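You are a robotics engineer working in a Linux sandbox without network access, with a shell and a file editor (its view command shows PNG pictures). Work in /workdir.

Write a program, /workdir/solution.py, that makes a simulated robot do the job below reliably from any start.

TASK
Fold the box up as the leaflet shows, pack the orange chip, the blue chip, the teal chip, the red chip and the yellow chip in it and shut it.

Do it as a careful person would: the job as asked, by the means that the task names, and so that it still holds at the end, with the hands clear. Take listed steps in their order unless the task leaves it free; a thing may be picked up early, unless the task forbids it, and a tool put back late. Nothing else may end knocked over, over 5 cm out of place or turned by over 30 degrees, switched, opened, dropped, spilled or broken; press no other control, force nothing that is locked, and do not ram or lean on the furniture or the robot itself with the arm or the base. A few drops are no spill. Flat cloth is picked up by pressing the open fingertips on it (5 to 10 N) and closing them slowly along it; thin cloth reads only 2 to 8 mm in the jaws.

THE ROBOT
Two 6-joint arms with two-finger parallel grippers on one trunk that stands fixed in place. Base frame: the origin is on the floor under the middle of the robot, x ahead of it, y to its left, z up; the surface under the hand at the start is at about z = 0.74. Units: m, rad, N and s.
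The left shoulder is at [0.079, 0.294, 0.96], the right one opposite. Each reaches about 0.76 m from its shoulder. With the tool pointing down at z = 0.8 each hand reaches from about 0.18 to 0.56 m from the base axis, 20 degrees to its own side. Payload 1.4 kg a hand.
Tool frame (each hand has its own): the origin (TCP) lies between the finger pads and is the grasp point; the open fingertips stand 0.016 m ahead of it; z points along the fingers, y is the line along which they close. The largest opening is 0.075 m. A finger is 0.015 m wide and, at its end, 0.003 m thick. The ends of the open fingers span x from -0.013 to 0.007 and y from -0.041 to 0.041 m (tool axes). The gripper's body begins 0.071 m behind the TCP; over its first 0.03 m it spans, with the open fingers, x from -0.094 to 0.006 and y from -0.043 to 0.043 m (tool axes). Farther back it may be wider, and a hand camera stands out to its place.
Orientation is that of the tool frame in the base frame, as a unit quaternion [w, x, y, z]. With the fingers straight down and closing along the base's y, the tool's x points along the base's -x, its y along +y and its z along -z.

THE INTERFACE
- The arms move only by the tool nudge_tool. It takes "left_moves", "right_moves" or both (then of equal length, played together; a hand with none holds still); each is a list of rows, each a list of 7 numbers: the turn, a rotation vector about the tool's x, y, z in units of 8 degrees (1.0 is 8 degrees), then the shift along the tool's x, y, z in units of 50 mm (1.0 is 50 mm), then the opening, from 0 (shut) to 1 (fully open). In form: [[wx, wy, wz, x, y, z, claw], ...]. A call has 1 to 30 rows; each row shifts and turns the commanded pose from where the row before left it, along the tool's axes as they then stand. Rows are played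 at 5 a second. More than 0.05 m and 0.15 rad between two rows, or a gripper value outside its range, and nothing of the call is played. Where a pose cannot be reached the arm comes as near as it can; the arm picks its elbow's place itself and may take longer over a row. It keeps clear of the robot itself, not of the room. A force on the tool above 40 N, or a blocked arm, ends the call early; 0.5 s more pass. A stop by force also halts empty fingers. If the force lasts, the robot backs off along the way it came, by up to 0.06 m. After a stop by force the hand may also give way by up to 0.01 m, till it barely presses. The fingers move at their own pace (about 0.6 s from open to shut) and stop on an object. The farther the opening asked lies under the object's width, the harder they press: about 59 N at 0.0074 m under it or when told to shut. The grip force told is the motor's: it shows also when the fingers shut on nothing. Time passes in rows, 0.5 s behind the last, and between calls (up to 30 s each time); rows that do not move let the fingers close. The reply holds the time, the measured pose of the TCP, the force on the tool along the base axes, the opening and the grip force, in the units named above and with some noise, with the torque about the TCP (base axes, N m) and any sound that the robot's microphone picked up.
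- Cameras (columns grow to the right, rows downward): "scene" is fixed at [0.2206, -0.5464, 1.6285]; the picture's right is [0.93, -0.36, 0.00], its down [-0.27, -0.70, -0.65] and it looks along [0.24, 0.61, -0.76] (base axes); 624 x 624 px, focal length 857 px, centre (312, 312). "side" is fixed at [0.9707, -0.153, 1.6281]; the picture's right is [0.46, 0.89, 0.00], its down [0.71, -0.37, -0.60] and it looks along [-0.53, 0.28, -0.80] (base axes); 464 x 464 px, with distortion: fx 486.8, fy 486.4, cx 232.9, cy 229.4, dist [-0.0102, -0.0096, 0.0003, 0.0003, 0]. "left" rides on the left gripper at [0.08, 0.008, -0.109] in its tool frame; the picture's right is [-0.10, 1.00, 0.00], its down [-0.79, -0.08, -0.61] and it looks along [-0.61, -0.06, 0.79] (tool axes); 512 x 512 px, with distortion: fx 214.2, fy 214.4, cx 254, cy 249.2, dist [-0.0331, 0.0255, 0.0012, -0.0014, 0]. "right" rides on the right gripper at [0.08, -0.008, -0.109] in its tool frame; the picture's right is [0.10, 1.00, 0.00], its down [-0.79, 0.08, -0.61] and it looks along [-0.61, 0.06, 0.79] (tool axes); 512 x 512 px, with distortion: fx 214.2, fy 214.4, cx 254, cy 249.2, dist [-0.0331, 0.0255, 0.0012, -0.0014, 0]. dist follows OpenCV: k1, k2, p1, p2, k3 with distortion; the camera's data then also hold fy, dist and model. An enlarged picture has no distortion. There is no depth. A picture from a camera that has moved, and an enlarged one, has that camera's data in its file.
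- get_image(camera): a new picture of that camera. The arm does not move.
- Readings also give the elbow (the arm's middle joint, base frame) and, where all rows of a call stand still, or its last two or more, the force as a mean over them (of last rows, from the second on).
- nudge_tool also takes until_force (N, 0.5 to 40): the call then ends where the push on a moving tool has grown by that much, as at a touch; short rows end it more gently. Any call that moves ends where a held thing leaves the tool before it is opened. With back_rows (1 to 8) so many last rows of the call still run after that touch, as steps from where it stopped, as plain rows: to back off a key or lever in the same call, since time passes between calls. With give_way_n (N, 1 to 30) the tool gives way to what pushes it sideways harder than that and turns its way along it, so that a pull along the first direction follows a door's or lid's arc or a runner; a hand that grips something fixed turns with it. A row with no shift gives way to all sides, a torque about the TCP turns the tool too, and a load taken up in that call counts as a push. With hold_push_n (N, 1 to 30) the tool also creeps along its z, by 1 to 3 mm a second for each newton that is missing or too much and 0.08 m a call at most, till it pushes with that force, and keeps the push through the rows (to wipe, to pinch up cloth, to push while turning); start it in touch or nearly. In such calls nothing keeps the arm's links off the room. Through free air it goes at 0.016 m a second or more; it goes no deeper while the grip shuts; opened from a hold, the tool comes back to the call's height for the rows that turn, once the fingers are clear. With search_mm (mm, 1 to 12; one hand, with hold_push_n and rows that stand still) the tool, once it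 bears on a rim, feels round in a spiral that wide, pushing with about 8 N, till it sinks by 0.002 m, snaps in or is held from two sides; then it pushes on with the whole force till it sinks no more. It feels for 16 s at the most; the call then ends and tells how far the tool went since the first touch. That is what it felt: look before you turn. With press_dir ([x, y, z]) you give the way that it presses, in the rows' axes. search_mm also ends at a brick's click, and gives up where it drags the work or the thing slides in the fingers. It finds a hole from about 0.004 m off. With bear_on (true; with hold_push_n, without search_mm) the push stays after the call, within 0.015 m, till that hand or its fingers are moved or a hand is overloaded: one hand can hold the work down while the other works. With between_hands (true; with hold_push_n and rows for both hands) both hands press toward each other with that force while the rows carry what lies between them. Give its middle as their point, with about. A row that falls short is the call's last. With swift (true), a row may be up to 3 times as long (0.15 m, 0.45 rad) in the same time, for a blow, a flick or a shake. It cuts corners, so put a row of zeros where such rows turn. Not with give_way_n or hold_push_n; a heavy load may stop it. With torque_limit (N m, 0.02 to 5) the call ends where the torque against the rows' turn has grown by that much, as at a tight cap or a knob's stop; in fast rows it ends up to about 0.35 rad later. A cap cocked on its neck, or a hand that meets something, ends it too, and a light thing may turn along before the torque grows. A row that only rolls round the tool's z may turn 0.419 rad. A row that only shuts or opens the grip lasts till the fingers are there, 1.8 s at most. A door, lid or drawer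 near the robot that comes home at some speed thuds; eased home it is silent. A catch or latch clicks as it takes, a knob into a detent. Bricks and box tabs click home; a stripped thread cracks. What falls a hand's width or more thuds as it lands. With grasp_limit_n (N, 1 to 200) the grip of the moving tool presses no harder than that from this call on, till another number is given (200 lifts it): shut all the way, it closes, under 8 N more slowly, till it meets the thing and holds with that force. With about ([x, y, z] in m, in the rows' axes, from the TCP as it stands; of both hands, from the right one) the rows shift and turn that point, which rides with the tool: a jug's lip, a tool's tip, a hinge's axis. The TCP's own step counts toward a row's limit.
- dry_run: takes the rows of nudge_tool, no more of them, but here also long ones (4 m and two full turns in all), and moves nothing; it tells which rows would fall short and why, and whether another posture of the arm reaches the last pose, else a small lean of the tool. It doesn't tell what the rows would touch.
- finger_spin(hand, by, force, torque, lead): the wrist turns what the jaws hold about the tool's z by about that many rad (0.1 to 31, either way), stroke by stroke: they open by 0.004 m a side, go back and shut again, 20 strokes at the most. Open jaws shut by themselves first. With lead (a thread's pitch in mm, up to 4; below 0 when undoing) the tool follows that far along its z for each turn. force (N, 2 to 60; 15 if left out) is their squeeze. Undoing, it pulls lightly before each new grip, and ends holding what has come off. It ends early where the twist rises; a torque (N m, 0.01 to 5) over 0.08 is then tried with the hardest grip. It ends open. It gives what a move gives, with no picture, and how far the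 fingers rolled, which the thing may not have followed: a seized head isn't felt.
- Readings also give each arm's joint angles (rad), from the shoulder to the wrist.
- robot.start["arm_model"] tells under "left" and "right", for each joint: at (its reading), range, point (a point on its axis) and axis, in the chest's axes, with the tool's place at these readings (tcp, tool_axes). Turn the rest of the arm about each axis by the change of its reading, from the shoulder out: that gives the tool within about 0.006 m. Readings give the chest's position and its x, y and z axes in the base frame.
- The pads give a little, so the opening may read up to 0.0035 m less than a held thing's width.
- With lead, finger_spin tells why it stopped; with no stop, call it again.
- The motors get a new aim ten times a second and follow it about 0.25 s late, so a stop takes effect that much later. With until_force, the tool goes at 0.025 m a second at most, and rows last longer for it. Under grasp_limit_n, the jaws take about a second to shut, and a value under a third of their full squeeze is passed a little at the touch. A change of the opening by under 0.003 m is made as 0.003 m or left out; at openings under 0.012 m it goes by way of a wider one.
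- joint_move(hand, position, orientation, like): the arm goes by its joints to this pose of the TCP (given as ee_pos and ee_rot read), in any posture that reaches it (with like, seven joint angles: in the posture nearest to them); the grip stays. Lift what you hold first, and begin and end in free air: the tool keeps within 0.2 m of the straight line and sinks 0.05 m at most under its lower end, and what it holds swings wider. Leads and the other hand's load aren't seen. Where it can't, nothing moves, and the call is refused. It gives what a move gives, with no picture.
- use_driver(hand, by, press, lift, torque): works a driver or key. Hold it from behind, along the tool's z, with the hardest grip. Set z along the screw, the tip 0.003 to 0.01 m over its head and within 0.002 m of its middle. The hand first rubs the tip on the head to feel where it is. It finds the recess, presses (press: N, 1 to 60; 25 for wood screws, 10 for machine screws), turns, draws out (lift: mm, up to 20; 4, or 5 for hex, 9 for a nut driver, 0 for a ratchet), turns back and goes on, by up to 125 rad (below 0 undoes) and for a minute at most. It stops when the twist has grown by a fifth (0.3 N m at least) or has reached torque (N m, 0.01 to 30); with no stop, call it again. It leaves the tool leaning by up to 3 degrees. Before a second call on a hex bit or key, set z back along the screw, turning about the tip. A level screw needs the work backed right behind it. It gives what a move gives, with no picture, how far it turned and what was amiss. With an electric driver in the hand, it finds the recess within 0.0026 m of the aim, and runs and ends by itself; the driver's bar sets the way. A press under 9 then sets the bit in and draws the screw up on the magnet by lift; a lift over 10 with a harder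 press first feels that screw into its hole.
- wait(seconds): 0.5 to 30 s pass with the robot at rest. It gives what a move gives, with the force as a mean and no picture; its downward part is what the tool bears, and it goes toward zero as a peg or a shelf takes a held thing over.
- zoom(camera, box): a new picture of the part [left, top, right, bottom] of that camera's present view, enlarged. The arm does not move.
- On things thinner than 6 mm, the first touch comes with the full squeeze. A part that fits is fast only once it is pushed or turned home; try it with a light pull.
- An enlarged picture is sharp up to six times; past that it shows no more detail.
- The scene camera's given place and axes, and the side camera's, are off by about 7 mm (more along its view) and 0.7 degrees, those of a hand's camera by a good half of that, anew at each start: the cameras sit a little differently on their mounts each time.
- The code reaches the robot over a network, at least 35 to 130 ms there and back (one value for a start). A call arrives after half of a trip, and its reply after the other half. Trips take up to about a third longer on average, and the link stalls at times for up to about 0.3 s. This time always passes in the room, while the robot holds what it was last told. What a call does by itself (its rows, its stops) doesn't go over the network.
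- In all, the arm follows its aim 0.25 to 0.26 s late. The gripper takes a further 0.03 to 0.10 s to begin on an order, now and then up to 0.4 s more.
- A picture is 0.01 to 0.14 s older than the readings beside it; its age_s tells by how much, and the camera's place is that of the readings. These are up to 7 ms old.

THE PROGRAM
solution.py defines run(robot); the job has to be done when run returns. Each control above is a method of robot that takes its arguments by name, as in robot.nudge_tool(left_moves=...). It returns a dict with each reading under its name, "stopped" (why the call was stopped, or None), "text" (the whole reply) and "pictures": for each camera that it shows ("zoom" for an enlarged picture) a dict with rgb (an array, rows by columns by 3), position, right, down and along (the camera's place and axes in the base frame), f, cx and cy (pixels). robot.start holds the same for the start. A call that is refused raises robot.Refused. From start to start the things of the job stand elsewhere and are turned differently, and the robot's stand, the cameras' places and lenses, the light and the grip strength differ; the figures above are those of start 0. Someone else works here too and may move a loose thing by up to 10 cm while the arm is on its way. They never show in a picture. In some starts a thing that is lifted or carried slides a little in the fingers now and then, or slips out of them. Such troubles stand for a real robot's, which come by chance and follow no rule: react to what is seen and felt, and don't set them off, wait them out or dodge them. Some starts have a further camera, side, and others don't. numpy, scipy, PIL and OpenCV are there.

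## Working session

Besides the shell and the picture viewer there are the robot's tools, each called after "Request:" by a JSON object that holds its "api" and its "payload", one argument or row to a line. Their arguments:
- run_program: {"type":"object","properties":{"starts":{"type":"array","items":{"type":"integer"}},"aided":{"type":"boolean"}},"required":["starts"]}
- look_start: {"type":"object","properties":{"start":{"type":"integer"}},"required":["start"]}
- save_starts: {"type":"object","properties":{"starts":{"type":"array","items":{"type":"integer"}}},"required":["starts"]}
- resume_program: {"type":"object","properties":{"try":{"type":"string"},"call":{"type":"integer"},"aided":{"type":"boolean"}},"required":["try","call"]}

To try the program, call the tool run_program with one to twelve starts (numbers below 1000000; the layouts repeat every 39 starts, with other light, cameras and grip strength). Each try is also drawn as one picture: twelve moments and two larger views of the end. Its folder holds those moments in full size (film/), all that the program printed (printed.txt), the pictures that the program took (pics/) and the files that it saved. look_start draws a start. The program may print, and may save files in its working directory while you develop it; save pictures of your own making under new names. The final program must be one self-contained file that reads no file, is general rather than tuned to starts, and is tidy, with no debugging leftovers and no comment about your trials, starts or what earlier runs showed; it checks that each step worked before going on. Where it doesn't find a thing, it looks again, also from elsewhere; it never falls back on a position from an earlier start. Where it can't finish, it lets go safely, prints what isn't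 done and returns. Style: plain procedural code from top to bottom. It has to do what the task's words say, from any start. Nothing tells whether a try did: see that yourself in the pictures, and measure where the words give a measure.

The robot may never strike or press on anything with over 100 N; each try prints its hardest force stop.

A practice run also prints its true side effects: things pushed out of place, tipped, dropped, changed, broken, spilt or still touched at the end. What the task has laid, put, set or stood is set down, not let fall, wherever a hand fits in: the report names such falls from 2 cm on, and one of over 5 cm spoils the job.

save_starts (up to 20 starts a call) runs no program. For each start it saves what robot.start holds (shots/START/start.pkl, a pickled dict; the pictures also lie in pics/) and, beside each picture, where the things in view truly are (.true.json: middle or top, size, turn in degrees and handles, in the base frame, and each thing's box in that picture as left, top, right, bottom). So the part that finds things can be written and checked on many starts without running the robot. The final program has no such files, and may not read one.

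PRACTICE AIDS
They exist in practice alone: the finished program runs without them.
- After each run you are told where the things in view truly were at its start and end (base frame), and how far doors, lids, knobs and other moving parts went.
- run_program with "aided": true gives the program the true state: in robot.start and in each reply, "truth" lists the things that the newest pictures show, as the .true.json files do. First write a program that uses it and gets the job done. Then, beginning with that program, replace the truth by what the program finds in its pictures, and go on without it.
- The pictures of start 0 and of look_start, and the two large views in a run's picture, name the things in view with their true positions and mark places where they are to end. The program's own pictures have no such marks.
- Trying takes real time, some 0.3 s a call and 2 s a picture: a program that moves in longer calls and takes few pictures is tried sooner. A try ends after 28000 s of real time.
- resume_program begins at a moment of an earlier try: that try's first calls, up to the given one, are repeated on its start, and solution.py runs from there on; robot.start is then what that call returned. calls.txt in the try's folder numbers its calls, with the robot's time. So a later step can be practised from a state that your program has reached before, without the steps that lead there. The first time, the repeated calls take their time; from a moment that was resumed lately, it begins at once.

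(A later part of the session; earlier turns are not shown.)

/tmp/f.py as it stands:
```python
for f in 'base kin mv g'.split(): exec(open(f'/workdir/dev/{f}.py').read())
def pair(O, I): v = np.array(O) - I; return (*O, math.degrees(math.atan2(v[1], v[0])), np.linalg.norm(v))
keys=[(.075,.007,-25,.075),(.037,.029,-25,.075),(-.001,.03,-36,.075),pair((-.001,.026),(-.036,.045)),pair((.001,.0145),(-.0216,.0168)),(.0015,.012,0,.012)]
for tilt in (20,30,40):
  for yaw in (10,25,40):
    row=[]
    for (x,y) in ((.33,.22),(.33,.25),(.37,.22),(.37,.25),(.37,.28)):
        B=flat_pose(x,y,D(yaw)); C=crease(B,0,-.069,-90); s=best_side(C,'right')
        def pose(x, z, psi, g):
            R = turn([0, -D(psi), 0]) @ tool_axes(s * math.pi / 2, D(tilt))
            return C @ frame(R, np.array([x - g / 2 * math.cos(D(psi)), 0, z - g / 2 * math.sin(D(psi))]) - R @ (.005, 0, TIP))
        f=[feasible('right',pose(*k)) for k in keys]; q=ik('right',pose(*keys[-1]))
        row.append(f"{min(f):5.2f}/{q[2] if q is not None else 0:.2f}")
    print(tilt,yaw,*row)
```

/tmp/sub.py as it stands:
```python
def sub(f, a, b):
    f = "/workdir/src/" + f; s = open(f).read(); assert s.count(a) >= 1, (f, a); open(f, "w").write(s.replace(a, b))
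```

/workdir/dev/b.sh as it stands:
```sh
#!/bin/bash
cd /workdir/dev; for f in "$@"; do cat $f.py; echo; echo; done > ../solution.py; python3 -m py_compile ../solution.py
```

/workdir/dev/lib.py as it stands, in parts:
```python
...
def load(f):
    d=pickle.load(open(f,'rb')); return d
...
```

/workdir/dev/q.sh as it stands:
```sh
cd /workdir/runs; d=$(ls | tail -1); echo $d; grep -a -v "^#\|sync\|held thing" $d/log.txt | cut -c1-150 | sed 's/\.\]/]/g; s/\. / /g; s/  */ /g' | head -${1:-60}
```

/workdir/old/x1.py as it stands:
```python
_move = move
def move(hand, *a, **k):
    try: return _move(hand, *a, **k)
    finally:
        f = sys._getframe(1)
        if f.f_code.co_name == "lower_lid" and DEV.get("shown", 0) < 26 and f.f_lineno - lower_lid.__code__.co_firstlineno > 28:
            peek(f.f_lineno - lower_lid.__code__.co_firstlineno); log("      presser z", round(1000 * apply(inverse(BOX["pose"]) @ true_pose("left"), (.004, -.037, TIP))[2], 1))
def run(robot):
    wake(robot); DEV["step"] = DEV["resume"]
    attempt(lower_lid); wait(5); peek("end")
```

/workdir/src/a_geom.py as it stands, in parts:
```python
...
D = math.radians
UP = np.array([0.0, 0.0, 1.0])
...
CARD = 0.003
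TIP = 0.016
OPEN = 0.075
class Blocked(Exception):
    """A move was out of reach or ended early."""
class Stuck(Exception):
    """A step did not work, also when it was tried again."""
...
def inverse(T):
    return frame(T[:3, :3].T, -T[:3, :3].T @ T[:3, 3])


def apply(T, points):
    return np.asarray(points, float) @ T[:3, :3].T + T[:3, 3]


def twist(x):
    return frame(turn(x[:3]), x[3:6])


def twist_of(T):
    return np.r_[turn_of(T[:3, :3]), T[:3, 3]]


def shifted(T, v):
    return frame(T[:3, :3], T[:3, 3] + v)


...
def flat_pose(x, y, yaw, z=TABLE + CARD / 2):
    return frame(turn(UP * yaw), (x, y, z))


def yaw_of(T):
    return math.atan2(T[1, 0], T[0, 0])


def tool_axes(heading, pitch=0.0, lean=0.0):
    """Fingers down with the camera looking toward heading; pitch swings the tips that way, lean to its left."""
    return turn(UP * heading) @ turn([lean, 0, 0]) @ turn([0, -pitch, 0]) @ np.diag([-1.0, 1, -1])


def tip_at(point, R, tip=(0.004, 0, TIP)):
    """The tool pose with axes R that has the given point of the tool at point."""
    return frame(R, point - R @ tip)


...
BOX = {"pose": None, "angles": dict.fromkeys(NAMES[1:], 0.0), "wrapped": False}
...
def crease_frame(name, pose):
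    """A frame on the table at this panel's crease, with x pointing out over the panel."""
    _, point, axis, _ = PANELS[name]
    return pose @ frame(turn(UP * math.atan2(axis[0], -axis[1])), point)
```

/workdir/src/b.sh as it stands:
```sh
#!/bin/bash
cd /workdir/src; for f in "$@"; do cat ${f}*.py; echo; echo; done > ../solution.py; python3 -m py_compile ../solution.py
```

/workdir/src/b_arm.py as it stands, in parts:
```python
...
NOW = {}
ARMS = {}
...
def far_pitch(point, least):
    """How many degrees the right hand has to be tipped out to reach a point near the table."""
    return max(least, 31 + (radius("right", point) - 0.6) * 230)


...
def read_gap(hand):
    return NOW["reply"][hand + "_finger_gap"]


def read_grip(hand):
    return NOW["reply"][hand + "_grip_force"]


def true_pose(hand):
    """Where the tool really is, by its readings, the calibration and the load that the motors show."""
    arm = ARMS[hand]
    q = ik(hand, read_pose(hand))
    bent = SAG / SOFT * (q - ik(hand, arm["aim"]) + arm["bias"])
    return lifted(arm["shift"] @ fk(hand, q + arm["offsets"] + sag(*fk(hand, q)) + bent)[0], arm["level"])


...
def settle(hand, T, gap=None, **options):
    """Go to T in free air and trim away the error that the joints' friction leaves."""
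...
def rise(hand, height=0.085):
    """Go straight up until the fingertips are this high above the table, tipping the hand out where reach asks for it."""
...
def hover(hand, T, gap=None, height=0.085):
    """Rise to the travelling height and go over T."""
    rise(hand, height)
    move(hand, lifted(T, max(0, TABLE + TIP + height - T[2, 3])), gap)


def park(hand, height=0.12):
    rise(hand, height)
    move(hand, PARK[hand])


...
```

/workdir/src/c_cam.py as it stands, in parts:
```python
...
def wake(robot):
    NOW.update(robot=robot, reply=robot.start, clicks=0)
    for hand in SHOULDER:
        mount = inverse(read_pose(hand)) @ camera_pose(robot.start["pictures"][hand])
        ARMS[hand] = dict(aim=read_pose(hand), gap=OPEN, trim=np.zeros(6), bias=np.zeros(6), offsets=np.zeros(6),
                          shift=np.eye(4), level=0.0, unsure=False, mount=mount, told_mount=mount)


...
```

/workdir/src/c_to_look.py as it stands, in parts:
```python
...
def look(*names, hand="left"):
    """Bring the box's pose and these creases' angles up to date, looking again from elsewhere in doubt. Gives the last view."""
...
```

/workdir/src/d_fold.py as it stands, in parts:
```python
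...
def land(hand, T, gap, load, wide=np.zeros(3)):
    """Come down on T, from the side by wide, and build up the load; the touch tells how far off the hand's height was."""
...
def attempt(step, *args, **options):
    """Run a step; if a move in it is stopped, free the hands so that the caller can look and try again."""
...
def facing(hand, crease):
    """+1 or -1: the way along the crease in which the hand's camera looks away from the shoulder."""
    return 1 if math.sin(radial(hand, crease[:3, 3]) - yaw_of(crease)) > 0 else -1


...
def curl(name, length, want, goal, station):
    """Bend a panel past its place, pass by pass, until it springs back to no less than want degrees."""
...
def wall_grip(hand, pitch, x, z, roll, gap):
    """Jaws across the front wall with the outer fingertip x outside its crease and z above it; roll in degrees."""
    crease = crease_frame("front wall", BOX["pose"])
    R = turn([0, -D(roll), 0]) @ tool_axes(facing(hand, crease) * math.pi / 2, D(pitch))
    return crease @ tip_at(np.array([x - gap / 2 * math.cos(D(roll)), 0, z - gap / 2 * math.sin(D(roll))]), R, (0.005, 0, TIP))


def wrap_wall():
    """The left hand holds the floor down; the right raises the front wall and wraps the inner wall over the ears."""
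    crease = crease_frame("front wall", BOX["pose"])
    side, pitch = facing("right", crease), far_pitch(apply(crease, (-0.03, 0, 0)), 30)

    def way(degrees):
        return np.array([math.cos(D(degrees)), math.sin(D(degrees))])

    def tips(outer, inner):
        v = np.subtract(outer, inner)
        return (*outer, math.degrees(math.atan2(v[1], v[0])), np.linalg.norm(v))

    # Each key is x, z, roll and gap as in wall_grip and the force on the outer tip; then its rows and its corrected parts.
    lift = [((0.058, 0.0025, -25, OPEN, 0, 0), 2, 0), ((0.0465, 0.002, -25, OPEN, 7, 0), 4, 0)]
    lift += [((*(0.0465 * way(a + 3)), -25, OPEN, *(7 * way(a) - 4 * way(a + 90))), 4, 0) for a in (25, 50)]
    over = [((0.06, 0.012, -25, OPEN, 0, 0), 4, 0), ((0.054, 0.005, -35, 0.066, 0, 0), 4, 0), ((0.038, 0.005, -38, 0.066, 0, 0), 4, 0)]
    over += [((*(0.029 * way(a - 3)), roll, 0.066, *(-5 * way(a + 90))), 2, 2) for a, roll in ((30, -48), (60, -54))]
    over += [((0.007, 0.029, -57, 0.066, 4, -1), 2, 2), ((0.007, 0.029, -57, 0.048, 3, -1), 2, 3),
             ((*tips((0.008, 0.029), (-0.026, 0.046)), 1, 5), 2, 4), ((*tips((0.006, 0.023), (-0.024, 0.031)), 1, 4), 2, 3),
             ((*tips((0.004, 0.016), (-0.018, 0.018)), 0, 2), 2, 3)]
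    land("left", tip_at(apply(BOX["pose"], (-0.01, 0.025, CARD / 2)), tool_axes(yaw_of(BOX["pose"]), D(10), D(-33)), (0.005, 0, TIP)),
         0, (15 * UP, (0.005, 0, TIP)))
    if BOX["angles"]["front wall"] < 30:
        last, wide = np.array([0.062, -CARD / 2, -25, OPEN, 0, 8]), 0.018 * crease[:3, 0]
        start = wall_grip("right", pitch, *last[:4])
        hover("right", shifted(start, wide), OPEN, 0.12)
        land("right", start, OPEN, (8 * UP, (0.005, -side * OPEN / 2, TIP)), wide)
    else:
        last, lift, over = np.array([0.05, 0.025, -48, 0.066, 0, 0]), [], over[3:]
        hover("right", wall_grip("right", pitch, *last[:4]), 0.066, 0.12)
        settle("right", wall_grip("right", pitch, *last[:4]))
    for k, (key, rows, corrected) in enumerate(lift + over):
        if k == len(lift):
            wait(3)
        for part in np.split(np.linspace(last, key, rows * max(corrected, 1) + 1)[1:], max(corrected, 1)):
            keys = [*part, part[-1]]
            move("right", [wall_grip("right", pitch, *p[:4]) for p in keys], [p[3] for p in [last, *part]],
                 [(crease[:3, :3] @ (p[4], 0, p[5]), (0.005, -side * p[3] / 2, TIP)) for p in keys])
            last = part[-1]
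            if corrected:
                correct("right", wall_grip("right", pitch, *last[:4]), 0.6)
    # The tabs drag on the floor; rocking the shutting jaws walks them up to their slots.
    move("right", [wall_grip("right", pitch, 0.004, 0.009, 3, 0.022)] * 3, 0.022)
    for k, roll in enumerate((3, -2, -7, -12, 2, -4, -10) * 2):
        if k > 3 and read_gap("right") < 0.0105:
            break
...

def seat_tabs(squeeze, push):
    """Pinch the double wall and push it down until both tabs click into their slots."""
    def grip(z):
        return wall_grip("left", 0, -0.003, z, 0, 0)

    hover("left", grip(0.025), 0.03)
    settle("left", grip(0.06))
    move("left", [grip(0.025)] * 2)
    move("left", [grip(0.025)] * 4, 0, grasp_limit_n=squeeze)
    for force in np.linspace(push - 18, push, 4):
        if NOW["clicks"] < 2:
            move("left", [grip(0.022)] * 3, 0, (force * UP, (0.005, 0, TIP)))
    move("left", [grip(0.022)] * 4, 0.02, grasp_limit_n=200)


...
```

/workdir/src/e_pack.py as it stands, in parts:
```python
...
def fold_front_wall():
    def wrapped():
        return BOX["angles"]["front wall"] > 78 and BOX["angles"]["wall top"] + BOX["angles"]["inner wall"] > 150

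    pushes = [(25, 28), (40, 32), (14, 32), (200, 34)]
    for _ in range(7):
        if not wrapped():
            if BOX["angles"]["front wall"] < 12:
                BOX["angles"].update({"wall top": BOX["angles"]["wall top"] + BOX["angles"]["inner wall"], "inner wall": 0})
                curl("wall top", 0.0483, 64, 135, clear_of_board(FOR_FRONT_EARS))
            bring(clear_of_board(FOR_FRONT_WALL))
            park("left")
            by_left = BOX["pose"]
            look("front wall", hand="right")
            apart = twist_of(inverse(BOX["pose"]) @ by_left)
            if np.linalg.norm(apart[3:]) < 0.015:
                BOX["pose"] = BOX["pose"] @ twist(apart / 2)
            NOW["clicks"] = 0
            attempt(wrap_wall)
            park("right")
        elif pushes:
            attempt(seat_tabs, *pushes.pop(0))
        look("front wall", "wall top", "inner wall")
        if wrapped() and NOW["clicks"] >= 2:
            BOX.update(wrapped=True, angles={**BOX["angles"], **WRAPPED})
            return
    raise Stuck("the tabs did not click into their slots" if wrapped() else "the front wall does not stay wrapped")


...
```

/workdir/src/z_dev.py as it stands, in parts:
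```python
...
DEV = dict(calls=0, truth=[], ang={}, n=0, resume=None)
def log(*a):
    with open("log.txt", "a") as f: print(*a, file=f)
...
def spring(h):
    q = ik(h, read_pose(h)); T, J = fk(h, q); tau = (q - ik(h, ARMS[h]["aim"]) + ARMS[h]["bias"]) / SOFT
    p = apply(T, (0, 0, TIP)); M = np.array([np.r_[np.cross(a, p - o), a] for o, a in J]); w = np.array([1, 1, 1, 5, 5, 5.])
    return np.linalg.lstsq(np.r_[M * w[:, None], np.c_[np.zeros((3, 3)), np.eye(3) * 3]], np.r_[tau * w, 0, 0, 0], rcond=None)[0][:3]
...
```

```bash
cd /workdir/src; sed -i 's/^DY, DA = .*/DY, DA = -0.006, 2/' x1.py; ./b.sh a_ b_ c_ d_ e_ z_ x1; rm -f /workdir/runs/11[3-9]_start61/state_*.pkl
```

```text
(no output)
```

Request:
{"api": "resume_program", "payload": {
  "try": "112_start61",
  "call": 487,
  "aided": true
}}

```text
start 61: the program ran to its end; ended at 1068 s after 60 calls; force stops 0; side effects: none; picture: runs/116_start61/film.png
truly, at the start (base frame, m): box middle [0.437, 0.172, 0.741], turned -66.0 degrees; orange chip middle [0.663, -0.286, 0.757], turned 66.0 degrees; box inside top [0.438, 0.173, 0.743], turned -66.0 degrees; blue chip middle [0.664, -0.186, 0.757], turned 61.0 degrees; teal chip middle [0.585, -0.246, 0.757], turned 63.0 degrees; red chip middle [0.586, -0.146, 0.757], turned 67.0 degrees; yellow chip middle [0.506, -0.207, 0.757], turned 60.0 degrees; box inner wall middle [0.306, 0.114, 0.741], turned to 0.0 degrees (shut 90.0, open 0.0); box wall top middle [0.329, 0.124, 0.741], turned to -0.0 degrees (shut 90.0, open 0.0); box front wall middle [0.353, 0.135, 0.741], turned to -0.0 degrees (shut 90.0, open 0.0); box right front ear middle [0.399, 0.025, 0.741], turned to -0.0 degrees (shut 90.0, open 0.0); box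 left front ear middle [0.302, 0.242, 0.741], turned to -0.0 degrees (shut 90.0, open 0.0); box right side middle [0.485, 0.063, 0.741], turned to 0.0 degrees (shut 90.0, open 0.0); box left side middle [0.388, 0.281, 0.741], turned to 0.0 degrees (shut 90.0, open 0.0); box back wall middle [0.52, 0.21, 0.741], turned to -0.0 degrees (shut 90.0, open 0.0); box right back ear middle [0.568, 0.101, 0.741], turned to 0.0 degrees (shut 90.0, open 0.0)
truly, at the end (base frame, m): box middle [0.345, 0.236, 0.741], turned 24.0 degrees; orange chip middle [0.663, -0.286, 0.757], turned 66.0 degrees; box inside top [0.344, 0.238, 0.743], turned 24.0 degrees; blue chip middle [0.664, -0.186, 0.757], turned 61.0 degrees; teal chip middle [0.585, -0.246, 0.757], turned 63.0 degrees; red chip middle [0.586, -0.146, 0.757], turned 67.0 degrees; yellow chip middle [0.506, -0.207, 0.757], turned 60.0 degrees; box left front ear middle [0.304, 0.143, 0.771], turned to 83.7 degrees (shut 90.0, open 0.0); box right front ear middle [0.441, 0.204, 0.771], turned to 84.6 degrees (shut 90.0, open 0.0); box left back ear middle [0.246, 0.268, 0.77], turned to 83.8 degrees (shut 90.0, open 0.0); box left side middle [0.251, 0.195, 0.763], turned to 75.1 degrees (shut 90.0, open 0.0); box right back ear middle [0.388, 0.33, 0.77], turned to 84.1 degrees (shut 90.0, open 0.0); box right side middle [0.438, 0.278, 0.763], turned to 75.3 degrees (shut 90.0, open 0.0); box inner wall middle [0.379, 0.159, 0.748], turned to 23.8 degrees (shut 90.0, open 0.0); box front wall middle [0.382, 0.153, 0.745], turned to 9.2 degrees (shut 90.0, open 0.0); box wall top middle [0.389, 0.136, 0.75], turned to 154.9 degrees (shut 90.0, open 0.0)
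truly, parts that move: box inner wall turns from 90 (shut) to 0 (open) degrees: 0 at the start, 0 to 25.4 on the way, 23.8 at the end; box wall top turns from 90 (shut) to 0 (open) degrees: -0 at the start, -0 to 158 on the way, 154.9 at the end; box front wall turns from 90 (shut) to 0 (open) degrees: -0 at the start, -0 to 47 on the way, 9.2 at the end; box right front ear turns from 90 (shut) to 0 (open) degrees: -0 at the start, -0 to 111.2 on the way, 84.6 at the end; box left front ear turns from 90 (shut) to 0 (open) degrees: -0 at the start, -0 to 110.8 on the way, 83.7 at the end; box right side turns from 90 (shut) to 0 (open) degrees: 0 at the start, 0 to 81.7 on the way, 75.3 at the end; box left side turns from 90 (shut) to 0 (open) degrees: 0 at the start, 0 to 91.7 on the way, 75.1 at the end; box back wall turns from 90 (shut) to 0 (open) degrees: -0 at the start, -0.2 to 0.1 on the way, 0 at the end
```

```bash
cd /workdir; dev/q.sh 50
```

```text
116_start61
resume dt 0.0
w36 7 I [-3 55] O [44 9] F [13 2] G 4 g65.8 14 73 1 box [1 5] 
w36 8 I [-31 107] O [ 2 51] F [4 2] G 0 g65.0 47 98 4 box [2 7] 
w36 9 I [-27 97] O [ 7 41] F [3 6] G 0 g64.8 30 116 6 box [2 7] 
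w36 10 I [-14 77] O [11 38] F [2 8] G 0 g46.3 21 121 6 box [2 7] 
w36 11 I [-5 28] O [29 14] F [1 3] G 0 g37.0 0 129 5 box [2 6] 
w36 12 I [-20 29] O [11 21] F [4 5] G 1 g31.7 13 141 6 box [2 6] 
w36 13 I [-16 21] O [ 6 18] F [1 4] G 0 g22.8 9 147 6 box [2 6] 
w42 13 I [-17 14] O [ 6 15] F [1 4] G 0 g22.8 7 151 6 box [2 6] 
w46 0 I [-5 15] O [-5 15] F [1 2] G 42 g0.0 6 154 7 box [2 6] 
w46 1 I [ 4 13] O [ 4 13] F [-1 -1] G 42 g0.0 3 157 6 box [2 6] 
w46 2 I [ 6 12] O [ 6 12] F [-0 -1] G 41 g0.0 3 157 6 box [2 6] 
w46 3 I [ 7 12] O [ 7 12] F [-0 -1] G 42 g0.0 3 157 6 box [2 6] 
w51 4 I [ 0 12] O [ 0 12] F [-0 3] G 42 g0.0 8 158 6 box [2 6] 
w51 4 I [1 8] O [1 8] F [-1 4] G 42 g0.0 2 157 13 box [2 6] 
w51 4 I [1 3] O [1 3] F [-2 5] G 42 g0.0 0 155 23 box [2 6] 
w51 4 I [-1 3] O [-1 3] F [-3 7] G 42 g0.0 0 154 25 box [2 6] 
w51 4 I [1 1] O [1 1] F [-2 10] G 42 g0.0 0 154 25 box [2 6] 
w51 4 I [-0 0] O [-0 0] F [-3 13] G 42 g0.0 0 154 25 box [2 6] 
w52 4 I [5 4] O [5 4] F [-1 -3] G 42 g0.0 8 155 24 box [2 6] 
w53 4 I [-14 10] O [16 10] F [-1 -3] G 0 g30.0 9 155 24 box [2 6] 
L 547 wrap_wall(fw44/9 wt74/155 iw5/24)
```

```bash
cd /workdir/src; sed -i 's/if f.f_lineno - f.f_code.co_firstlineno > 38 or .*np.allclose(f.f_locals\["part"\]\[-1\], f.f_locals\["key"\]): log/if f.f_locals.get("k", 99) < 9 and f.f_lineno - f.f_code.co_firstlineno < 40: log/' x1.py; cat >> x1.py <<'E'
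_wait = wait
def wait(s):
    _wait(s); log("wait", [round(DEV["ang"].get(n)) for n in ("front wall", "wall top", "inner wall")])
_correct = correct
def correct(*a):
    _correct(*a); DEV["nc"] = DEV.get("nc", 0) + 1
    if DEV["nc"] > 3: raise Stuck("dev")
E
./b.sh a_ b_ c_ d_ e_ z_ x1; rm -f /workdir/runs/11[3-9]_start61/state_*.pkl
```

```text
(no output)
```

Request:
{"api": "resume_program", "payload": {
  "try": "112_start61",
  "call": 487,
  "aided": true
}}

```text
start 61: the program crashed; ended at 1020 s after 22 calls; force stops 0; side effects: sample box is still touched; picture: runs/117_start61/film.png
truly, at the start (base frame, m): box middle [0.437, 0.172, 0.741], turned -66.0 degrees; orange chip middle [0.663, -0.286, 0.757], turned 66.0 degrees; box inside top [0.438, 0.173, 0.743], turned -66.0 degrees; blue chip middle [0.664, -0.186, 0.757], turned 61.0 degrees; teal chip middle [0.585, -0.246, 0.757], turned 63.0 degrees; red chip middle [0.586, -0.146, 0.757], turned 67.0 degrees; yellow chip middle [0.506, -0.207, 0.757], turned 60.0 degrees; box inner wall middle [0.306, 0.114, 0.741], turned to 0.0 degrees (shut 90.0, open 0.0); box wall top middle [0.329, 0.124, 0.741], turned to -0.0 degrees (shut 90.0, open 0.0); box front wall middle [0.353, 0.135, 0.741], turned to -0.0 degrees (shut 90.0, open 0.0); box right front ear middle [0.399, 0.025, 0.741], turned to -0.0 degrees (shut 90.0, open 0.0); box left front ear middle [0.302, 0.242, 0.741], turned to -0.0 degrees (shut 90.0, open 0.0); box right side middle [0.485, 0.063, 0.741], turned to 0.0 degrees (shut 90.0, open 0.0); box left side middle [0.388, 0.281, 0.741], turned to 0.0 degrees (shut 90.0, open 0.0); box back wall middle [0.52, 0.21, 0.741], turned to -0.0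 degrees (shut 90.0, open 0.0); box right back ear middle [0.568, 0.101, 0.741], turned to 0.0 degrees (shut 90.0, open 0.0)
truly, at the end (base frame, m): box middle [0.343, 0.237, 0.741], turned 22.0 degrees; orange chip middle [0.663, -0.286, 0.757], turned 66.0 degrees; box inside top [0.343, 0.238, 0.743], turned 22.0 degrees; blue chip middle [0.664, -0.186, 0.757], turned 61.0 degrees; teal chip middle [0.585, -0.246, 0.757], turned 63.0 degrees; red chip middle [0.586, -0.146, 0.757], turned 67.0 degrees; yellow chip middle [0.506, -0.207, 0.757], turned 60.0 degrees; box inner wall middle [0.379, 0.15, 0.767], turned to 6.3 degrees (shut 90.0, open 0.0); box back wall middle [0.308, 0.321, 0.741], turned to 0.1 degrees (shut 90.0, open 0.0); box left back ear middle [0.248, 0.271, 0.767], turned to 83.9 degrees (shut 90.0, open 0.0); box front wall middle [0.378, 0.152, 0.744], turned to 6.1 degrees (shut 90.0, open 0.0); box wall top middle [0.386, 0.133, 0.749], turned to 122.5 degrees (shut 90.0, open 0.0); box right front ear middle [0.436, 0.199, 0.768], turned to 81.5 degrees (shut 90.0, open 0.0); box left front ear middle [0.304, 0.145, 0.768], turned to 81.5 degrees (shut 90.0, open 0.0); box left side middle [0.251, 0.199, 0.764], turned to 82.3 degrees (shut 90.0, open 0.0); box right back ear middle [0.386, 0.328, 0.767], turned to 84.2 degrees (shut 90.0, open 0.0)
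truly, parts that move: box inner wall turns from 90 (shut) to 0 (open) degrees: 0 at the start, 0 to 6.3 on the way, 6.3 at the end; box wall top turns from 90 (shut) to 0 (open) degrees: -0 at the start, -0 to 122.5 on the way, 122.5 at the end; box front wall turns from 90 (shut) to 0 (open) degrees: -0 at the start, -0 to 9.7 on the way, 6.1 at the end; box right front ear turns from 90 (shut) to 0 (open) degrees: -0 at the start, -0 to 81.5 on the way, 81.5 at the end; box left front ear turns from 90 (shut) to 0 (open) degrees: -0 at the start, -0 to 81.5 on the way, 81.5 at the end; box right side turns from 90 (shut) to 0 (open) degrees: 0 at the start, 0 to 81.7 on the way, 81.7 at the end; box left side turns from 90 (shut) to 0 (open) degrees: 0 at the start, 0 to 82.3 on the way, 82.3 at the end; box back wall turns from 90 (shut) to 0 (open) degrees: -0 at the start, -0.2 to 0.1 on the way, 0.1 at the end
Traceback (most recent call last):
  File "solution.py", line 1776, in run
    attempt(wrap_wall); park("right"); look("front wall", "wall top", "inner wall")
    ~~~~~~~^^^^^^^^^^^
  File "solution.py", line 1741, in attempt
    r = _attempt(traced, *args, **options)
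  File "solution.py", line 1064, in attempt
    return step(*args, **options)
  File "solution.py", line 1738, in traced
    try: return step(*a, **k)
                ~~~~^^^^^^^^^
  File "solution.py", line 1286, in wrap_wall
    correct("right", wall_grip("right", pitch, *last[:4]), 0.6)
    ~~~~~~~^^^^^^^^^^^^^^^^^^^^^^^^^^^^^^^^^^^^^^^^^^^^^^^^^^^^
  File "solution.py", line 1784, in correct
    if DEV["nc"] > 3: raise Stuck("dev")
                      ^^^^^^^^^^^^^^^^^^
<run_path>.Stuck: dev
```

```bash
cd /workdir; dev/q.sh 50; head -24 runs/113_start61/log.txt | cut -c1-120
```

```text
117_start61
resume dt 0.0
w36 0 I [-6 31] O [62 -0] F [-1 -2] G 0 g74.9 0 68 1 box [-0 4] 
w36 1 I [-23 40] O [44 7] F [7 4] G 0 g74.9 0 91 1 box [-0 4] 
w36 2 I [-34 58] O [33 24] F [ 2 -5] G 0 g74.9 6 107 4 box [-0 4] 
w36 3 I [-49 71] O [17 36] F [-0 -5] G 0 g74.9 8 118 6 box [-0 4] 
wait [8, 117, 6]
w36 4 I [-4 42] O [64 10] F [ 0 -1] G 0 g74.9 0 69 2 box [-0 4] 
w36 5 I [ 5 43] O [59 7] F [2 2] G 0 g65.0 0 69 1 box [-0 4] 
w36 6 I [-5 42] O [48 3] F [4 2] G 0 g65.3 0 69 1 box [-0 4] 
w36 7 I [-4 46] O [46 4] F [7 1] G 2 g65.5 2 76 1 box [-0 4] 
w36 7 I [-5 55] O [41 9] F [12 0] G 4 g65.8 9 98 1 box [0 4] 
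w36 8 I [-24 89] O [14 36] F [ 4 -1] G 0 g65.3 10 120 6 box [1 5] 
w36 8 I [-26 96] O [ 9 41] F [3 1] G 0 g65.0 6 122 6 box [1 5] 
resume dt 0.0
w31 0 I [-13.  34.] O [55.  2.] F [-0. -0.] G 0 g74.9 0 68 1 box [-1. -2.] 
w31 1 I [-24.  36.] O [44.  5.] F [9. 4.] G 0 g74.9 0 93 1 box [-1. -2.] 
w31 2 I [-29.  47.] O [39. 17.] F [ 5. -6.] G 0 g74.9 15 96 1 box [-1. -2.] 
w31 3 I [-39.  60.] O [29. 29.] F [ 6. -3.] G 0 g74.9 34 98 1 box [-1. -2.] 
w31 4 I [-9. 41.] O [59.  9.] F [-1. -3.] G 0 g74.9 17 68 1 box [-1. -2.] 
w31 5 I [-0. 40.] O [53.  3.] F [ 0. -1.] G 0 g65.0 16 68 1 box [-1. -2.] 
w31 6 I [-13.  43.] O [39.  4.] F [3. 2.] G 0 g65.0 16 68 1 box [-1. -2.] 
w31 7 I [-15.  50.] O [35.  7.] F [ 4. -0.] G 1 g65.5 24 68 1 box [-1. -2.] 
w31 7 I [-20.  65.] O [24. 17.] F [ 6. -1.] G 2 g65.5 43 68 1 box [-1. -2.] 
w31 8 I [-19.  67.] O [23. 17.] F [ 6. -2.] G 2 g65.5 44 68 1 box [-1. -2.] 
w31 8 I [-24.  76.] O [15. 23.] F [ 4. -4.] G 3 g65.8 62 68 1 box [-1. -2.] 
w31 9 I [-27.  80.] O [11. 26.] F [ 4. -4.] G 2 g65.5 69 68 1 box [-1. -2.] 
w31 9 I [-29.  81.] O [ 8. 27.] F [ 4. -3.] G 2 g65.5 74 67 1 box [-1. -2.] 
w31 10 I [-29.  82.] O [ 3. 31.] F [ 2. -3.] G 2 g60.2 84 63 1 box [-1. -2.] 
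w31 10 I [-27.  79.] O [ 1. 33.] F [ 2. -2.] G 1 g53.8 88 62 1 box [-1. -2.] 
w31 10 I [-25.  75.] O [ 0. 34.] F [ 2. -0.] G 0 g48.0 89 61 1 box [-1. -2.] 
w31 11 I [-26.  62.] O [ 2. 27.] F [ 1. -1.] G 0 g45.1 85 62 1 box [-1. -2.] 
w31 11 I [-29.  55.] O [ 2. 26.] F [-2. -2.] G 1 g42.2 84 76 3 box [-1. -2.] 
w31 11 I [-30.  51.] O [ 4. 27.] F [-2. -1.] G 0 g42.0 84 81 3 box [-1. -2.] 
w31 11 I [-28.  47.] O [ 6. 30.] F [0. 4.] G 0 g39.1 81 89 4 box [-1. -2.] 
w31 12 I [-28.  42.] O [ 5. 28.] F [0. 4.] G 0 g36.2 82 96 5 box [-1. -2.] 
w31 12 I [-29.  40.] O [ 4. 29.] F [2. 8.] G 5 g34.3 82 94 13 box [-1. -2.] 
w31 12 I [-28.  36.] O [ 4. 28.] F [ 3. 11.] G 9 g32.9 83 90 22 box [-1. -2.] 
```

```bash
cd /workdir/src; python3 - <<'E'
s = open("d_fold.py").read()
a, b = s.index("def wrap_wall():"), s.index("def seat_tabs(")
new = '''def way(degrees):
    return np.array([math.cos(D(degrees)), math.sin(D(degrees))])


def outer_tip(gap):
    """The right hand's fingertip that lies outside the front wall, in the tool's axes."""
    return 0.005, -facing("right", crease_frame("front wall", BOX["pose"])) * gap / 2, TIP


def outside_wall():
    """How far outside the front wall's crease that fingertip is."""
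    return apply(inverse(crease_frame("front wall", BOX["pose"])) @ true_pose("right"), outer_tip(read_gap("right")))[0]


def follow(pitch, last, keys):
    """Take the right hand on from the key last through keys, each with its count of rows and of corrected parts.

    A key is x, z, roll and gap as in wall_grip, and the force on the outer fingertip along x and z.
    """
    R = crease_frame("front wall", BOX["pose"])[:3, :3]
    for key, rows, corrected in keys:
        for part in np.split(np.linspace(last, key, rows * max(corrected, 1) + 1)[1:], max(corrected, 1)):
            points = [*part, part[-1]]
            move("right", [wall_grip("right", pitch, *p[:4]) for p in points], [p[3] for p in [last, *part]],
                 [(R @ (p[4], 0, p[5]), outer_tip(p[3])) for p in points])
            last = part[-1]
            if corrected:
                correct("right", wall_grip("right", pitch, *last[:4]), 0.6)


def lift_wall(pitch, end):
    """Press a fingertip against the bend of the flat front wall and lift it, so that there is room under it afterwards."""
    out, edge = crease_frame("front wall", BOX["pose"])[:3, 0], 0.0445
    last, press = (0.062, -CARD / 2, -25, OPEN, 0, 8), (edge, 0.003, -25, OPEN, 8, 0)
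    start = wall_grip("right", pitch, *last[:4])
    hover("right", shifted(start, 0.018 * out), OPEN, 0.12)
    land("right", start, OPEN, (8 * UP, outer_tip(OPEN)), 0.018 * out)
    follow(pitch, last, [((0.058, 0.002, -25, OPEN, 0, 0), 2, 0), ((edge, 0.001, -25, OPEN, 4, 0), 4, 0)])
    # The touch tells more exactly than the cameras where the wall is.
    for _ in range(3):
        BOX["pose"] = shifted(BOX["pose"], out * np.clip(outside_wall() - edge, -0.004, 0.004))
        correct("right", wall_grip("right", pitch, *press[:4]), 0.6)
        follow(pitch, press, [(press, 2, 0)])
    follow(pitch, press, [((*(edge * way(a + 3)), -25, OPEN, *(8 * way(a) - 4 * way(a + 90))), 4, 0) for a in (25, 50)])
    wait(3)
    ARMS["right"]["trim"] = ARMS["right"]["bias"]
    follow(pitch, (*(edge * way(53)), -25, OPEN, 4, 0), [((0.06, 0.012, -25, OPEN, 0, 0), 4, 0), (end, 2, 0)])


def wrap_wall():
    """The left hand holds the floor down; the right raises the front wall and wraps the inner wall over the ears."""
    pitch, angle = far_pitch(apply(crease_frame("front wall", BOX["pose"]), (-0.03, 0, 0)), 30), BOX["angles"]["front wall"]

    def tips(outer, inner):
        v = np.subtract(outer, inner)
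        return (*outer, math.degrees(math.atan2(v[1], v[0])), np.linalg.norm(v))

    land("left", tip_at(apply(BOX["pose"], (-0.01, 0.025, CARD / 2)), tool_axes(yaw_of(BOX["pose"]), D(10), D(-33)), (0.005, 0, TIP)),
         0, (15 * UP, (0.005, 0, TIP)))
    before, under = [(x, z, roll, 0.066, 0, 0) for x, z, roll in (((0.056, 0.005, -35), (0.038, 0.005, -38)) if angle < 30
                                                                   else ((0.05, 0.025, -48), (0.038, 0.015, -48)))]
    if angle < 12:
        lift_wall(pitch, before)
    else:
        hover("right", wall_grip("right", pitch, *before[:4]), before[3], 0.12)
        settle("right", wall_grip("right", pitch, *before[:4]))
    follow(pitch, before, [(under, 4, 1), (under, 1, 0)])
    if outside_wall() > 0.042:
        follow(pitch, under, [(before, 4, 0)])
        raise Blocked("there is no room under the front wall")
    follow(pitch, under, [((*(0.029 * way(a - 3)), roll, 0.066, *(-5 * way(a + 90))), 2, 2) for a, roll in ((30, -48), (60, -54))]
           + [((0.007, 0.029, -57, 0.066, 4, -1), 2, 2), ((0.007, 0.029, -57, 0.048, 3, -1), 2, 3),
              ((*tips((0.008, 0.029), (-0.026, 0.046)), 1, 5), 2, 4), ((*tips((0.006, 0.023), (-0.024, 0.031)), 1, 4), 2, 3),
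              ((*tips((0.004, 0.016), (-0.018, 0.018)), 0, 2), 2, 3)])
    # The tabs drag on the floor; rocking the shutting jaws walks them up to their slots.
    move("right", [wall_grip("right", pitch, 0.004, 0.009, 3, 0.022)] * 3, 0.022)
    for k, roll in enumerate((3, -2, -7, -12, 2, -4, -10) * 2):
        if k > 3 and read_gap("right") < 0.0105:
            break
        move("right", [wall_grip("right", pitch, 0.003, 0.009, roll, read_gap("right"))] * 3, 0, grasp_limit_n=40)
    # A push down drives the tabs into the slots, so that the wall stays when the jaws open.
    T = wall_grip("right", pitch, 0.003, 0.012, 0, 0.009)
    for force in (6, 11, 16, 20, 24):
        if force < 20 or NOW["clicks"] < 2:
            move("right", [T] * 3, 0, (force * UP, (0.005, 0, TIP)), grasp_limit_n=25)
    move("right", [T] * 2, 0, (4 * UP, (0.005, 0, TIP)))
    move("right", [T] * 3, 0.03, grasp_limit_n=200)
    ARMS["right"]["trim"] = ARMS["right"]["bias"]
    rise("right", 0.07)
    park("right")
    move("left", true_pose("left"))


'''
open("d_fold.py", "w").write(s[:a] + new + s[b:])
E
cat > x1.py <<'E'
_move = move
def move(hand, *a, **k):
    try: return _move(hand, *a, **k)
    finally:
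        f = sys._getframe(1)
        if f.f_code.co_name in ("wrap_wall", "follow") and hand == "right" and DEV.get("peek", 1):
            C = crease_frame("front wall", DEV["pose"]); T = inverse(C) @ DEV["gauge"] @ true_pose("right"); g = read_gap("right")
            tips = sorted((apply(T, (.005, k * g / 2, TIP)) * 1000 for k in (1, -1)), key=lambda p: p[0])
            if f.f_code.co_name == "wrap_wall" and f.f_locals.get("force") or f.f_code.co_name == "follow" and np.allclose(f.f_locals["part"][-1], f.f_locals["key"]): log(f.f_code.co_name[0], "I", tips[0][::2].round(), "O", tips[1][::2].round(), "F", (C[:3, :3].T @ spring("right")).round()[::2], "G", round(read_grip("right")), f"g{g*1000:.1f}",
                *[round(DEV["ang"].get(n)) for n in ("front wall", "wall top", "inner wall")], "box", (1000 * (inverse(BOX["pose"]) @ inverse(DEV["gauge"]) @ DEV["pose"])[:2, 3]).round(), DEV["tilt"] or "")
def run(robot):
    wake(robot); DEV["step"] = DEV["resume"]
    s = pickle.load(open("/workdir/runs/112_start61/state_0482.pkl", "rb")); by_left = s["BOX"]["pose"]
    apart = twist_of(inverse(BOX["pose"]) @ by_left); BOX["pose"] = BOX["pose"] @ twist(apart / 2) @ flat_pose(0, DY, D(DA), 0)
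    attempt(wrap_wall); park("right"); look("front wall", "wall top", "inner wall")
DY, DA = -0.006, 2
E
./b.sh a_ b_ c_ d_ e_ z_ x1; rm -f /workdir/runs/11[3-9]_start61/state_*.pkl
```

```text
(no output)
```

Request:
{"api": "resume_program", "payload": {
  "try": "112_start61",
  "call": 487,
  "aided": true
}}

```text
start 61: the program ran to its end; ended at 1076 s after 65 calls; force stops 0; side effects: none; picture: runs/118_start61/film.png
truly, at the start (base frame, m): box middle [0.437, 0.172, 0.741], turned -66.0 degrees; orange chip middle [0.663, -0.286, 0.757], turned 66.0 degrees; box inside top [0.438, 0.173, 0.743], turned -66.0 degrees; blue chip middle [0.664, -0.186, 0.757], turned 61.0 degrees; teal chip middle [0.585, -0.246, 0.757], turned 63.0 degrees; red chip middle [0.586, -0.146, 0.757], turned 67.0 degrees; yellow chip middle [0.506, -0.207, 0.757], turned 60.0 degrees; box inner wall middle [0.306, 0.114, 0.741], turned to 0.0 degrees (shut 90.0, open 0.0); box wall top middle [0.329, 0.124, 0.741], turned to -0.0 degrees (shut 90.0, open 0.0); box front wall middle [0.353, 0.135, 0.741], turned to -0.0 degrees (shut 90.0, open 0.0); box right front ear middle [0.399, 0.025, 0.741], turned to -0.0 degrees (shut 90.0, open 0.0); box left front ear middle [0.302, 0.242, 0.741], turned to -0.0 degrees (shut 90.0, open 0.0); box right side middle [0.485, 0.063, 0.741], turned to 0.0 degrees (shut 90.0, open 0.0); box left side middle [0.388, 0.281, 0.741], turned to 0.0 degrees (shut 90.0, open 0.0); box back wall middle [0.52, 0.21, 0.741], turned to -0.0 degrees (shut 90.0, open 0.0); box right back ear middle [0.568, 0.101, 0.741], turned to 0.0 degrees (shut 90.0, open 0.0)
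truly, at the end (base frame, m): box middle [0.343, 0.233, 0.741], turned 21.0 degrees; orange chip middle [0.663, -0.286, 0.757], turned 66.0 degrees; box inside top [0.343, 0.235, 0.743], turned 21.0 degrees; blue chip middle [0.664, -0.186, 0.757], turned 61.0 degrees; teal chip middle [0.585, -0.246, 0.757], turned 63.0 degrees; red chip middle [0.586, -0.146, 0.757], turned 67.0 degrees; yellow chip middle [0.506, -0.207, 0.757], turned 60.0 degrees; box wall top middle [0.368, 0.172, 0.787], turned to 80.6 degrees (shut 90.0, open 0.0); box inner wall middle [0.366, 0.175, 0.766], turned to 98.4 degrees (shut 90.0, open 0.0); box front wall middle [0.369, 0.169, 0.764], turned to 89.4 degrees (shut 90.0, open 0.0); box left front ear middle [0.304, 0.147, 0.765], turned to 89.6 degrees (shut 90.0, open 0.0); box right front ear middle [0.431, 0.197, 0.765], turned to 89.6 degrees (shut 90.0, open 0.0); box left side middle [0.253, 0.198, 0.764], turned to 88.8 degrees (shut 90.0, open 0.0); box left back ear middle [0.252, 0.271, 0.764], turned to 83.8 degrees (shut 90.0, open 0.0); box right back ear middle [0.385, 0.323, 0.764], turned to 84.1 degrees (shut 90.0, open 0.0); box right side middle [0.434, 0.269, 0.764], turned to 88.8 degrees (shut 90.0, open 0.0)
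truly, parts that move: box inner wall turns from 90 (shut) to 0 (open) degrees: 0 at the start, 0 to 109.3 on the way, 98.4 at the end; box wall top turns from 90 (shut) to 0 (open) degrees: -0 at the start, -0 to 98 on the way, 80.6 at the end; box front wall turns from 90 (shut) to 0 (open) degrees: -0 at the start, -0 to 90.6 on the way, 89.4 at the end; box right front ear turns from 90 (shut) to 0 (open) degrees: -0 at the start, -0 to 101.4 on the way, 89.6 at the end; box left front ear turns from 90 (shut) to 0 (open) degrees: -0 at the start, -0 to 97.4 on the way, 89.6 at the end; box right side turns from 90 (shut) to 0 (open) degrees: 0 at the start, 0 to 88.8 on the way, 88.8 at the end; box left side turns from 90 (shut) to 0 (open) degrees: 0 at the start, 0 to 90.1 on the way, 88.8 at the end; box back wall turns from 90 (shut) to 0 (open) degrees: -0 at the start, -0.2 to 0.2 on the way, 0 at the end
```

```bash
cd /workdir; dev/q.sh 50
```

```text
118_start61
resume dt 0.0
f I [-5 31] O [63 -1] F [ 1 -0] G 0 g74.9 0 68 1 box [-1 4] 
f I [-21 35] O [47 3] F [5 3] G 0 g74.9 0 71 1 box [-1 4] 
f I [-23 35] O [45 4] F [8 1] G 0 g74.9 0 84 1 box [-1 2] 
f I [-25 36] O [43 4] F [9 3] G 0 g74.9 1 90 1 box [-1 0] 
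f I [-25 35] O [43 3] F [10 4] G 0 g74.9 0 93 1 box [-1 -1] 
f I [-29 45] O [40 15] F [ 7 -4] G 0 g74.9 14 94 1 box [-1 -1] 
f I [-35 53] O [34 24] F [ 7 -3] G 0 g74.9 27 94 1 box [-1 -1] 
f I [-7 40] O [61 9] F [-1 -3] G 0 g74.9 12 68 1 box [-1 -1] 
f I [ 3 42] O [57 5] F [1 1] G 0 g66.0 12 68 1 box [-1 -1] 
f I [-11 43] O [42 3] F [3 3] G 0 g66.0 12 68 1 box [-1 -1] 
f I [-12 42] O [40 3] F [3 1] G 0 g66.0 13 68 1 box [-1 -1] 
f I [-20 66] O [24 16] F [ 6 -2] G 3 g66.5 42 68 1 box [-1 -1] 
f I [-25 78] O [14 24] F [ 3 -5] G 3 g66.5 63 68 1 box [-1 -1] 
f I [-30 84] O [ 7 28] F [ 3 -4] G 2 g66.5 76 67 1 box [-1 -1] 
f I [-24 73] O [ 1 32] F [ 2 -0] G 1 g47.8 88 61 1 box [-1 -1] 
f I [-27 46] O [ 8 29] F [-1 2] G 0 g38.9 79 93 5 box [-1 -1] 
f I [-27 37] O [ 5 28] F [ 3 12] G 11 g33.4 81 87 27 box [-1 -1] 
f I [-19 19] O [ 3 17] F [-1 3] G 4 g21.4 88 98 54 box [-1 -1] 
w I [-8 14] O [ 2 14] F [-0 8] G 26 g9.4 90 69 109 box [-0 -2] 
w I [-7 14] O [ 2 14] F [-1 12] G 25 g9.1 90 76 105 box [-0 -2] 
 > 539 heard: click, click
w I [-6 11] O [ 3 11] F [-1 16] G 25 g9.1 90 80 100 box [-0 -2] 
w I [-6 13] O [ 3 13] F [-1 4] G 25 g9.1 90 80 100 box [-0 -2] 
w I [-11 9] O [19 10] F [ 0 -1] G 0 g30.0 89 81 98 box [-0 -2] 
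L 552 wrap_wall(fw90 wt82 iw96)
```

```bash
cd /workdir/src; cat > /tmp/e.py <<'E'
exec(open('/tmp/sub.py').read())
sub("d_fold.py", "[:3, 0], 0.0445", "[:3, 0], 0.0435")
sub("d_fold.py", "*(8 * way(a) - 4 * way(a + 90))), 4, 0) for a in (25, 50)])", "*(8 * way(a) - 5 * way(a + 90))), 4, 0) for a in (20, 40, 58)])")
sub("d_fold.py", "(*(edge * way(53)), -25, OPEN, 4, 0)", "(*(edge * way(55)), -25, OPEN, 4, 0)")
E
python3 /tmp/e.py; sed -i 's/^DY, DA = .*/DY, DA = 0.005, -2/' x1.py; ./b.sh a_ b_ c_ d_ e_ z_ x1; rm -f /workdir/runs/11[3-9]_start61/state_*.pkl
```

```text
(no output)
```

Request:
{"api": "resume_program", "payload": {
  "try": "112_start61",
  "call": 487,
  "aided": true
}}

```text
start 61: the program ran to its end; ended at 1078 s after 67 calls; force stops 0; side effects: none; picture: runs/119_start61/film.png
truly, at the start (base frame, m): box middle [0.437, 0.172, 0.741], turned -66.0 degrees; orange chip middle [0.663, -0.286, 0.757], turned 66.0 degrees; box inside top [0.438, 0.173, 0.743], turned -66.0 degrees; blue chip middle [0.664, -0.186, 0.757], turned 61.0 degrees; teal chip middle [0.585, -0.246, 0.757], turned 63.0 degrees; red chip middle [0.586, -0.146, 0.757], turned 67.0 degrees; yellow chip middle [0.506, -0.207, 0.757], turned 60.0 degrees; box inner wall middle [0.306, 0.114, 0.741], turned to 0.0 degrees (shut 90.0, open 0.0); box wall top middle [0.329, 0.124, 0.741], turned to -0.0 degrees (shut 90.0, open 0.0); box front wall middle [0.353, 0.135, 0.741], turned to -0.0 degrees (shut 90.0, open 0.0); box right front ear middle [0.399, 0.025, 0.741], turned to -0.0 degrees (shut 90.0, open 0.0); box left front ear middle [0.302, 0.242, 0.741], turned to -0.0 degrees (shut 90.0, open 0.0); box right side middle [0.485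, 0.063, 0.741], turned to 0.0 degrees (shut 90.0, open 0.0); box left side middle [0.388, 0.281, 0.741], turned to 0.0 degrees (shut 90.0, open 0.0); box back wall middle [0.52, 0.21, 0.741], turned to -0.0 degrees (shut 90.0, open 0.0); box right back ear middle [0.568, 0.101, 0.741], turned to 0.0 degrees (shut 90.0, open 0.0)
truly, at the end (base frame, m): box middle [0.344, 0.23, 0.741], turned 20.0 degrees; orange chip middle [0.663, -0.286, 0.757], turned 66.0 degrees; box inside top [0.343, 0.232, 0.743], turned 20.0 degrees; blue chip middle [0.664, -0.186, 0.757], turned 61.0 degrees; teal chip middle [0.585, -0.246, 0.757], turned 63.0 degrees; red chip middle [0.586, -0.146, 0.757], turned 67.0 degrees; yellow chip middle [0.506, -0.207, 0.757], turned 60.0 degrees; box wall top middle [0.367, 0.168, 0.787], turned to 80.7 degrees (shut 90.0, open 0.0); box inner wall middle [0.365, 0.172, 0.765], turned to 98.2 degrees (shut 90.0, open 0.0); box front wall middle [0.368, 0.165, 0.764], turned to 89.4 degrees (shut 90.0, open 0.0); box left side middle [0.253, 0.197, 0.764], turned to 88.8 degrees (shut 90.0, open 0.0); box left front ear middle [0.303, 0.145, 0.765], turned to 89.6 degrees (shut 90.0, open 0.0); box left back ear middle [0.253, 0.27, 0.764], turned to 83.8 degrees (shut 90.0, open 0.0); box right front ear middle [0.431, 0.192, 0.765], turned to 89.6 degrees (shut 90.0, open 0.0); box right back ear middle [0.388, 0.319, 0.764], turned to 84.1 degrees (shut 90.0, open 0.0); box right side middle [0.435, 0.264, 0.764], turned to 88.8 degrees (shut 90.0, open 0.0)
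truly, parts that move: box inner wall turns from 90 (shut) to 0 (open) degrees: 0 at the start, 0 to 109.4 on the way, 98.2 at the end; box wall top turns from 90 (shut) to 0 (open) degrees: -0 at the start, -0 to 97.9 on the way, 80.7 at the end; box front wall turns from 90 (shut) to 0 (open) degrees: -0 at the start, -0 to 90.6 on the way, 89.4 at the end; box right front ear turns from 90 (shut) to 0 (open) degrees: -0 at the start, -0 to 95.9 on the way, 89.6 at the end; box left front ear turns from 90 (shut) to 0 (open) degrees: -0 at the start, -0 to 95.5 on the way, 89.6 at the end; box right side turns from 90 (shut) to 0 (open) degrees: 0 at the start, 0 to 88.8 on the way, 88.8 at the end; box left side turns from 90 (shut) to 0 (open) degrees: 0 at the start, 0 to 92 on the way, 88.8 at the end; box back wall turns from 90 (shut) to 0 (open) degrees: -0 at the start, -0.6 to 0.2 on the way, 0.1 at the end
```

```bash
cd /workdir; dev/q.sh 50
```

```text
119_start61
resume dt 0.0
f I [-18 35] O [50 3] F [1 2] G 0 g74.9 0 68 1 box [-1 -7] 
f I [-24 30] O [45 1] F [8 5] G 0 g74.9 0 72 1 box [-1 -7] 
f I [-23 30] O [46 0] F [ 9 -1] G 0 g74.9 0 73 1 box [-1 -3] 
f I [-22 33] O [46 1] F [ 6 -4] G 0 g74.9 0 73 1 box [-1 1] 
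f I [-22 34] O [45 2] F [ 5 -6] G 1 g74.9 2 73 1 box [-1 2] 
f I [-26 50] O [42 17] F [ 7 -4] G 0 g74.9 23 75 1 box [-1 3] 
f I [-35 62] O [32 29] F [ 7 -3] G 0 g74.9 39 78 1 box [-1 3] 
f I [-52 77] O [14 42] F [6 2] G 0 g74.9 65 79 1 box [-1 3] 
f I [-3 40] O [65 9] F [-1 -2] G 0 g74.9 35 69 1 box [-1 3] 
f I [ 7 41] O [62 4] F [0 0] G 0 g66.0 29 64 1 box [-1 3] 
f I [-7 43] O [46 3] F [3 3] G 0 g66.0 29 64 1 box [-1 3] 
f I [-10 45] O [42 4] F [3 3] G 0 g66.0 29 64 1 box [-1 3] 
f I [-20 71] O [24 21] F [3 0] G 1 g66.0 48 64 1 box [-1 3] 
f I [-19 76] O [20 23] F [ 4 -1] G 2 g66.0 54 64 1 box [-1 3] 
f I [-22 79] O [15 24] F [ 5 -0] G 1 g66.0 62 64 1 box [-1 3] 
f I [-16 70] O [10 30] F [ 2 -1] G 2 g48.0 74 65 1 box [-1 3] 
f I [-23 49] O [11 31] F [-1 3] G 1 g38.9 72 94 5 box [-1 3] 
f I [-25 40] O [ 9 31] F [ 4 15] G 15 g34.3 75 82 33 box [-1 3] 
f I [-18 13] O [ 4 10] F [-3 -0] G 2 g22.1 89 90 71 box [-1 2] 
w I [-7 10] O [ 2 10] F [-3 3] G 27 g8.9 90 71 109 box [-1 -3] 
w I [-7 9] O [2 9] F [-3 8] G 27 g8.9 90 72 108 box [-1 -3] 
w I [-7 8] O [2 8] F [-3 12] G 27 g8.9 90 74 107 box [-1 -3] 
w I [-7 6] O [2 6] F [-4 14] G 28 g9.1 90 80 101 box [-1 -3] 
 > 541 heard: click, click
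w I [-6 2] O [3 2] F [-4 15] G 27 g8.9 90 80 101 box [-1 -3] 
w I [-6 9] O [2 9] F [-3 0] G 27 g8.9 90 80 100 box [-1 -3] 
w I [-8 6] O [22 8] F [-1 -3] G 0 g30.0 90 81 98 box [-1 -3] 
L 554 wrap_wall(fw91 wt81 iw96)
```

```bash
cd /workdir/src; cat > /tmp/e.py <<'E'
exec(open('/tmp/sub.py').read())
sub("d_fold.py", "[:3, 0], 0.0435", "[:3, 0], 0.0445")
sub("d_fold.py", "(edge, 0.003, -25, OPEN, 8, 0)", "(edge, 0.0025, -25, OPEN, 8, 0)")
sub("d_fold.py", "for a in (20, 40, 58)])", "for a in (20, 40, 54)])")
sub("e_pack.py", 'curl("wall top", 0.0483, 64, 135,', 'curl("wall top", 0.0483, 67, 135,')
E
python3 /tmp/e.py; cat > x2.py <<'E'
_move2 = move
def move(hand, *a, **k):
    if k.get("grasp_limit_n") == 40 and not DEV.get("once"):
        DEV["once"] = 1; raise Blocked("dev")
    return _move2(hand, *a, **k)
_run = run
def run(robot):
    DEV["peek"] = 0
    _run(robot); DEV["peek"] = 1; fold_front_wall()
DY, DA = 0.0, 0
E
./b.sh a_ b_ c_ d_ e_ z_ x1 x2; rm -f /workdir/runs/11[3-9]_start61/state_*.pkl
```

```text
(no output)
```

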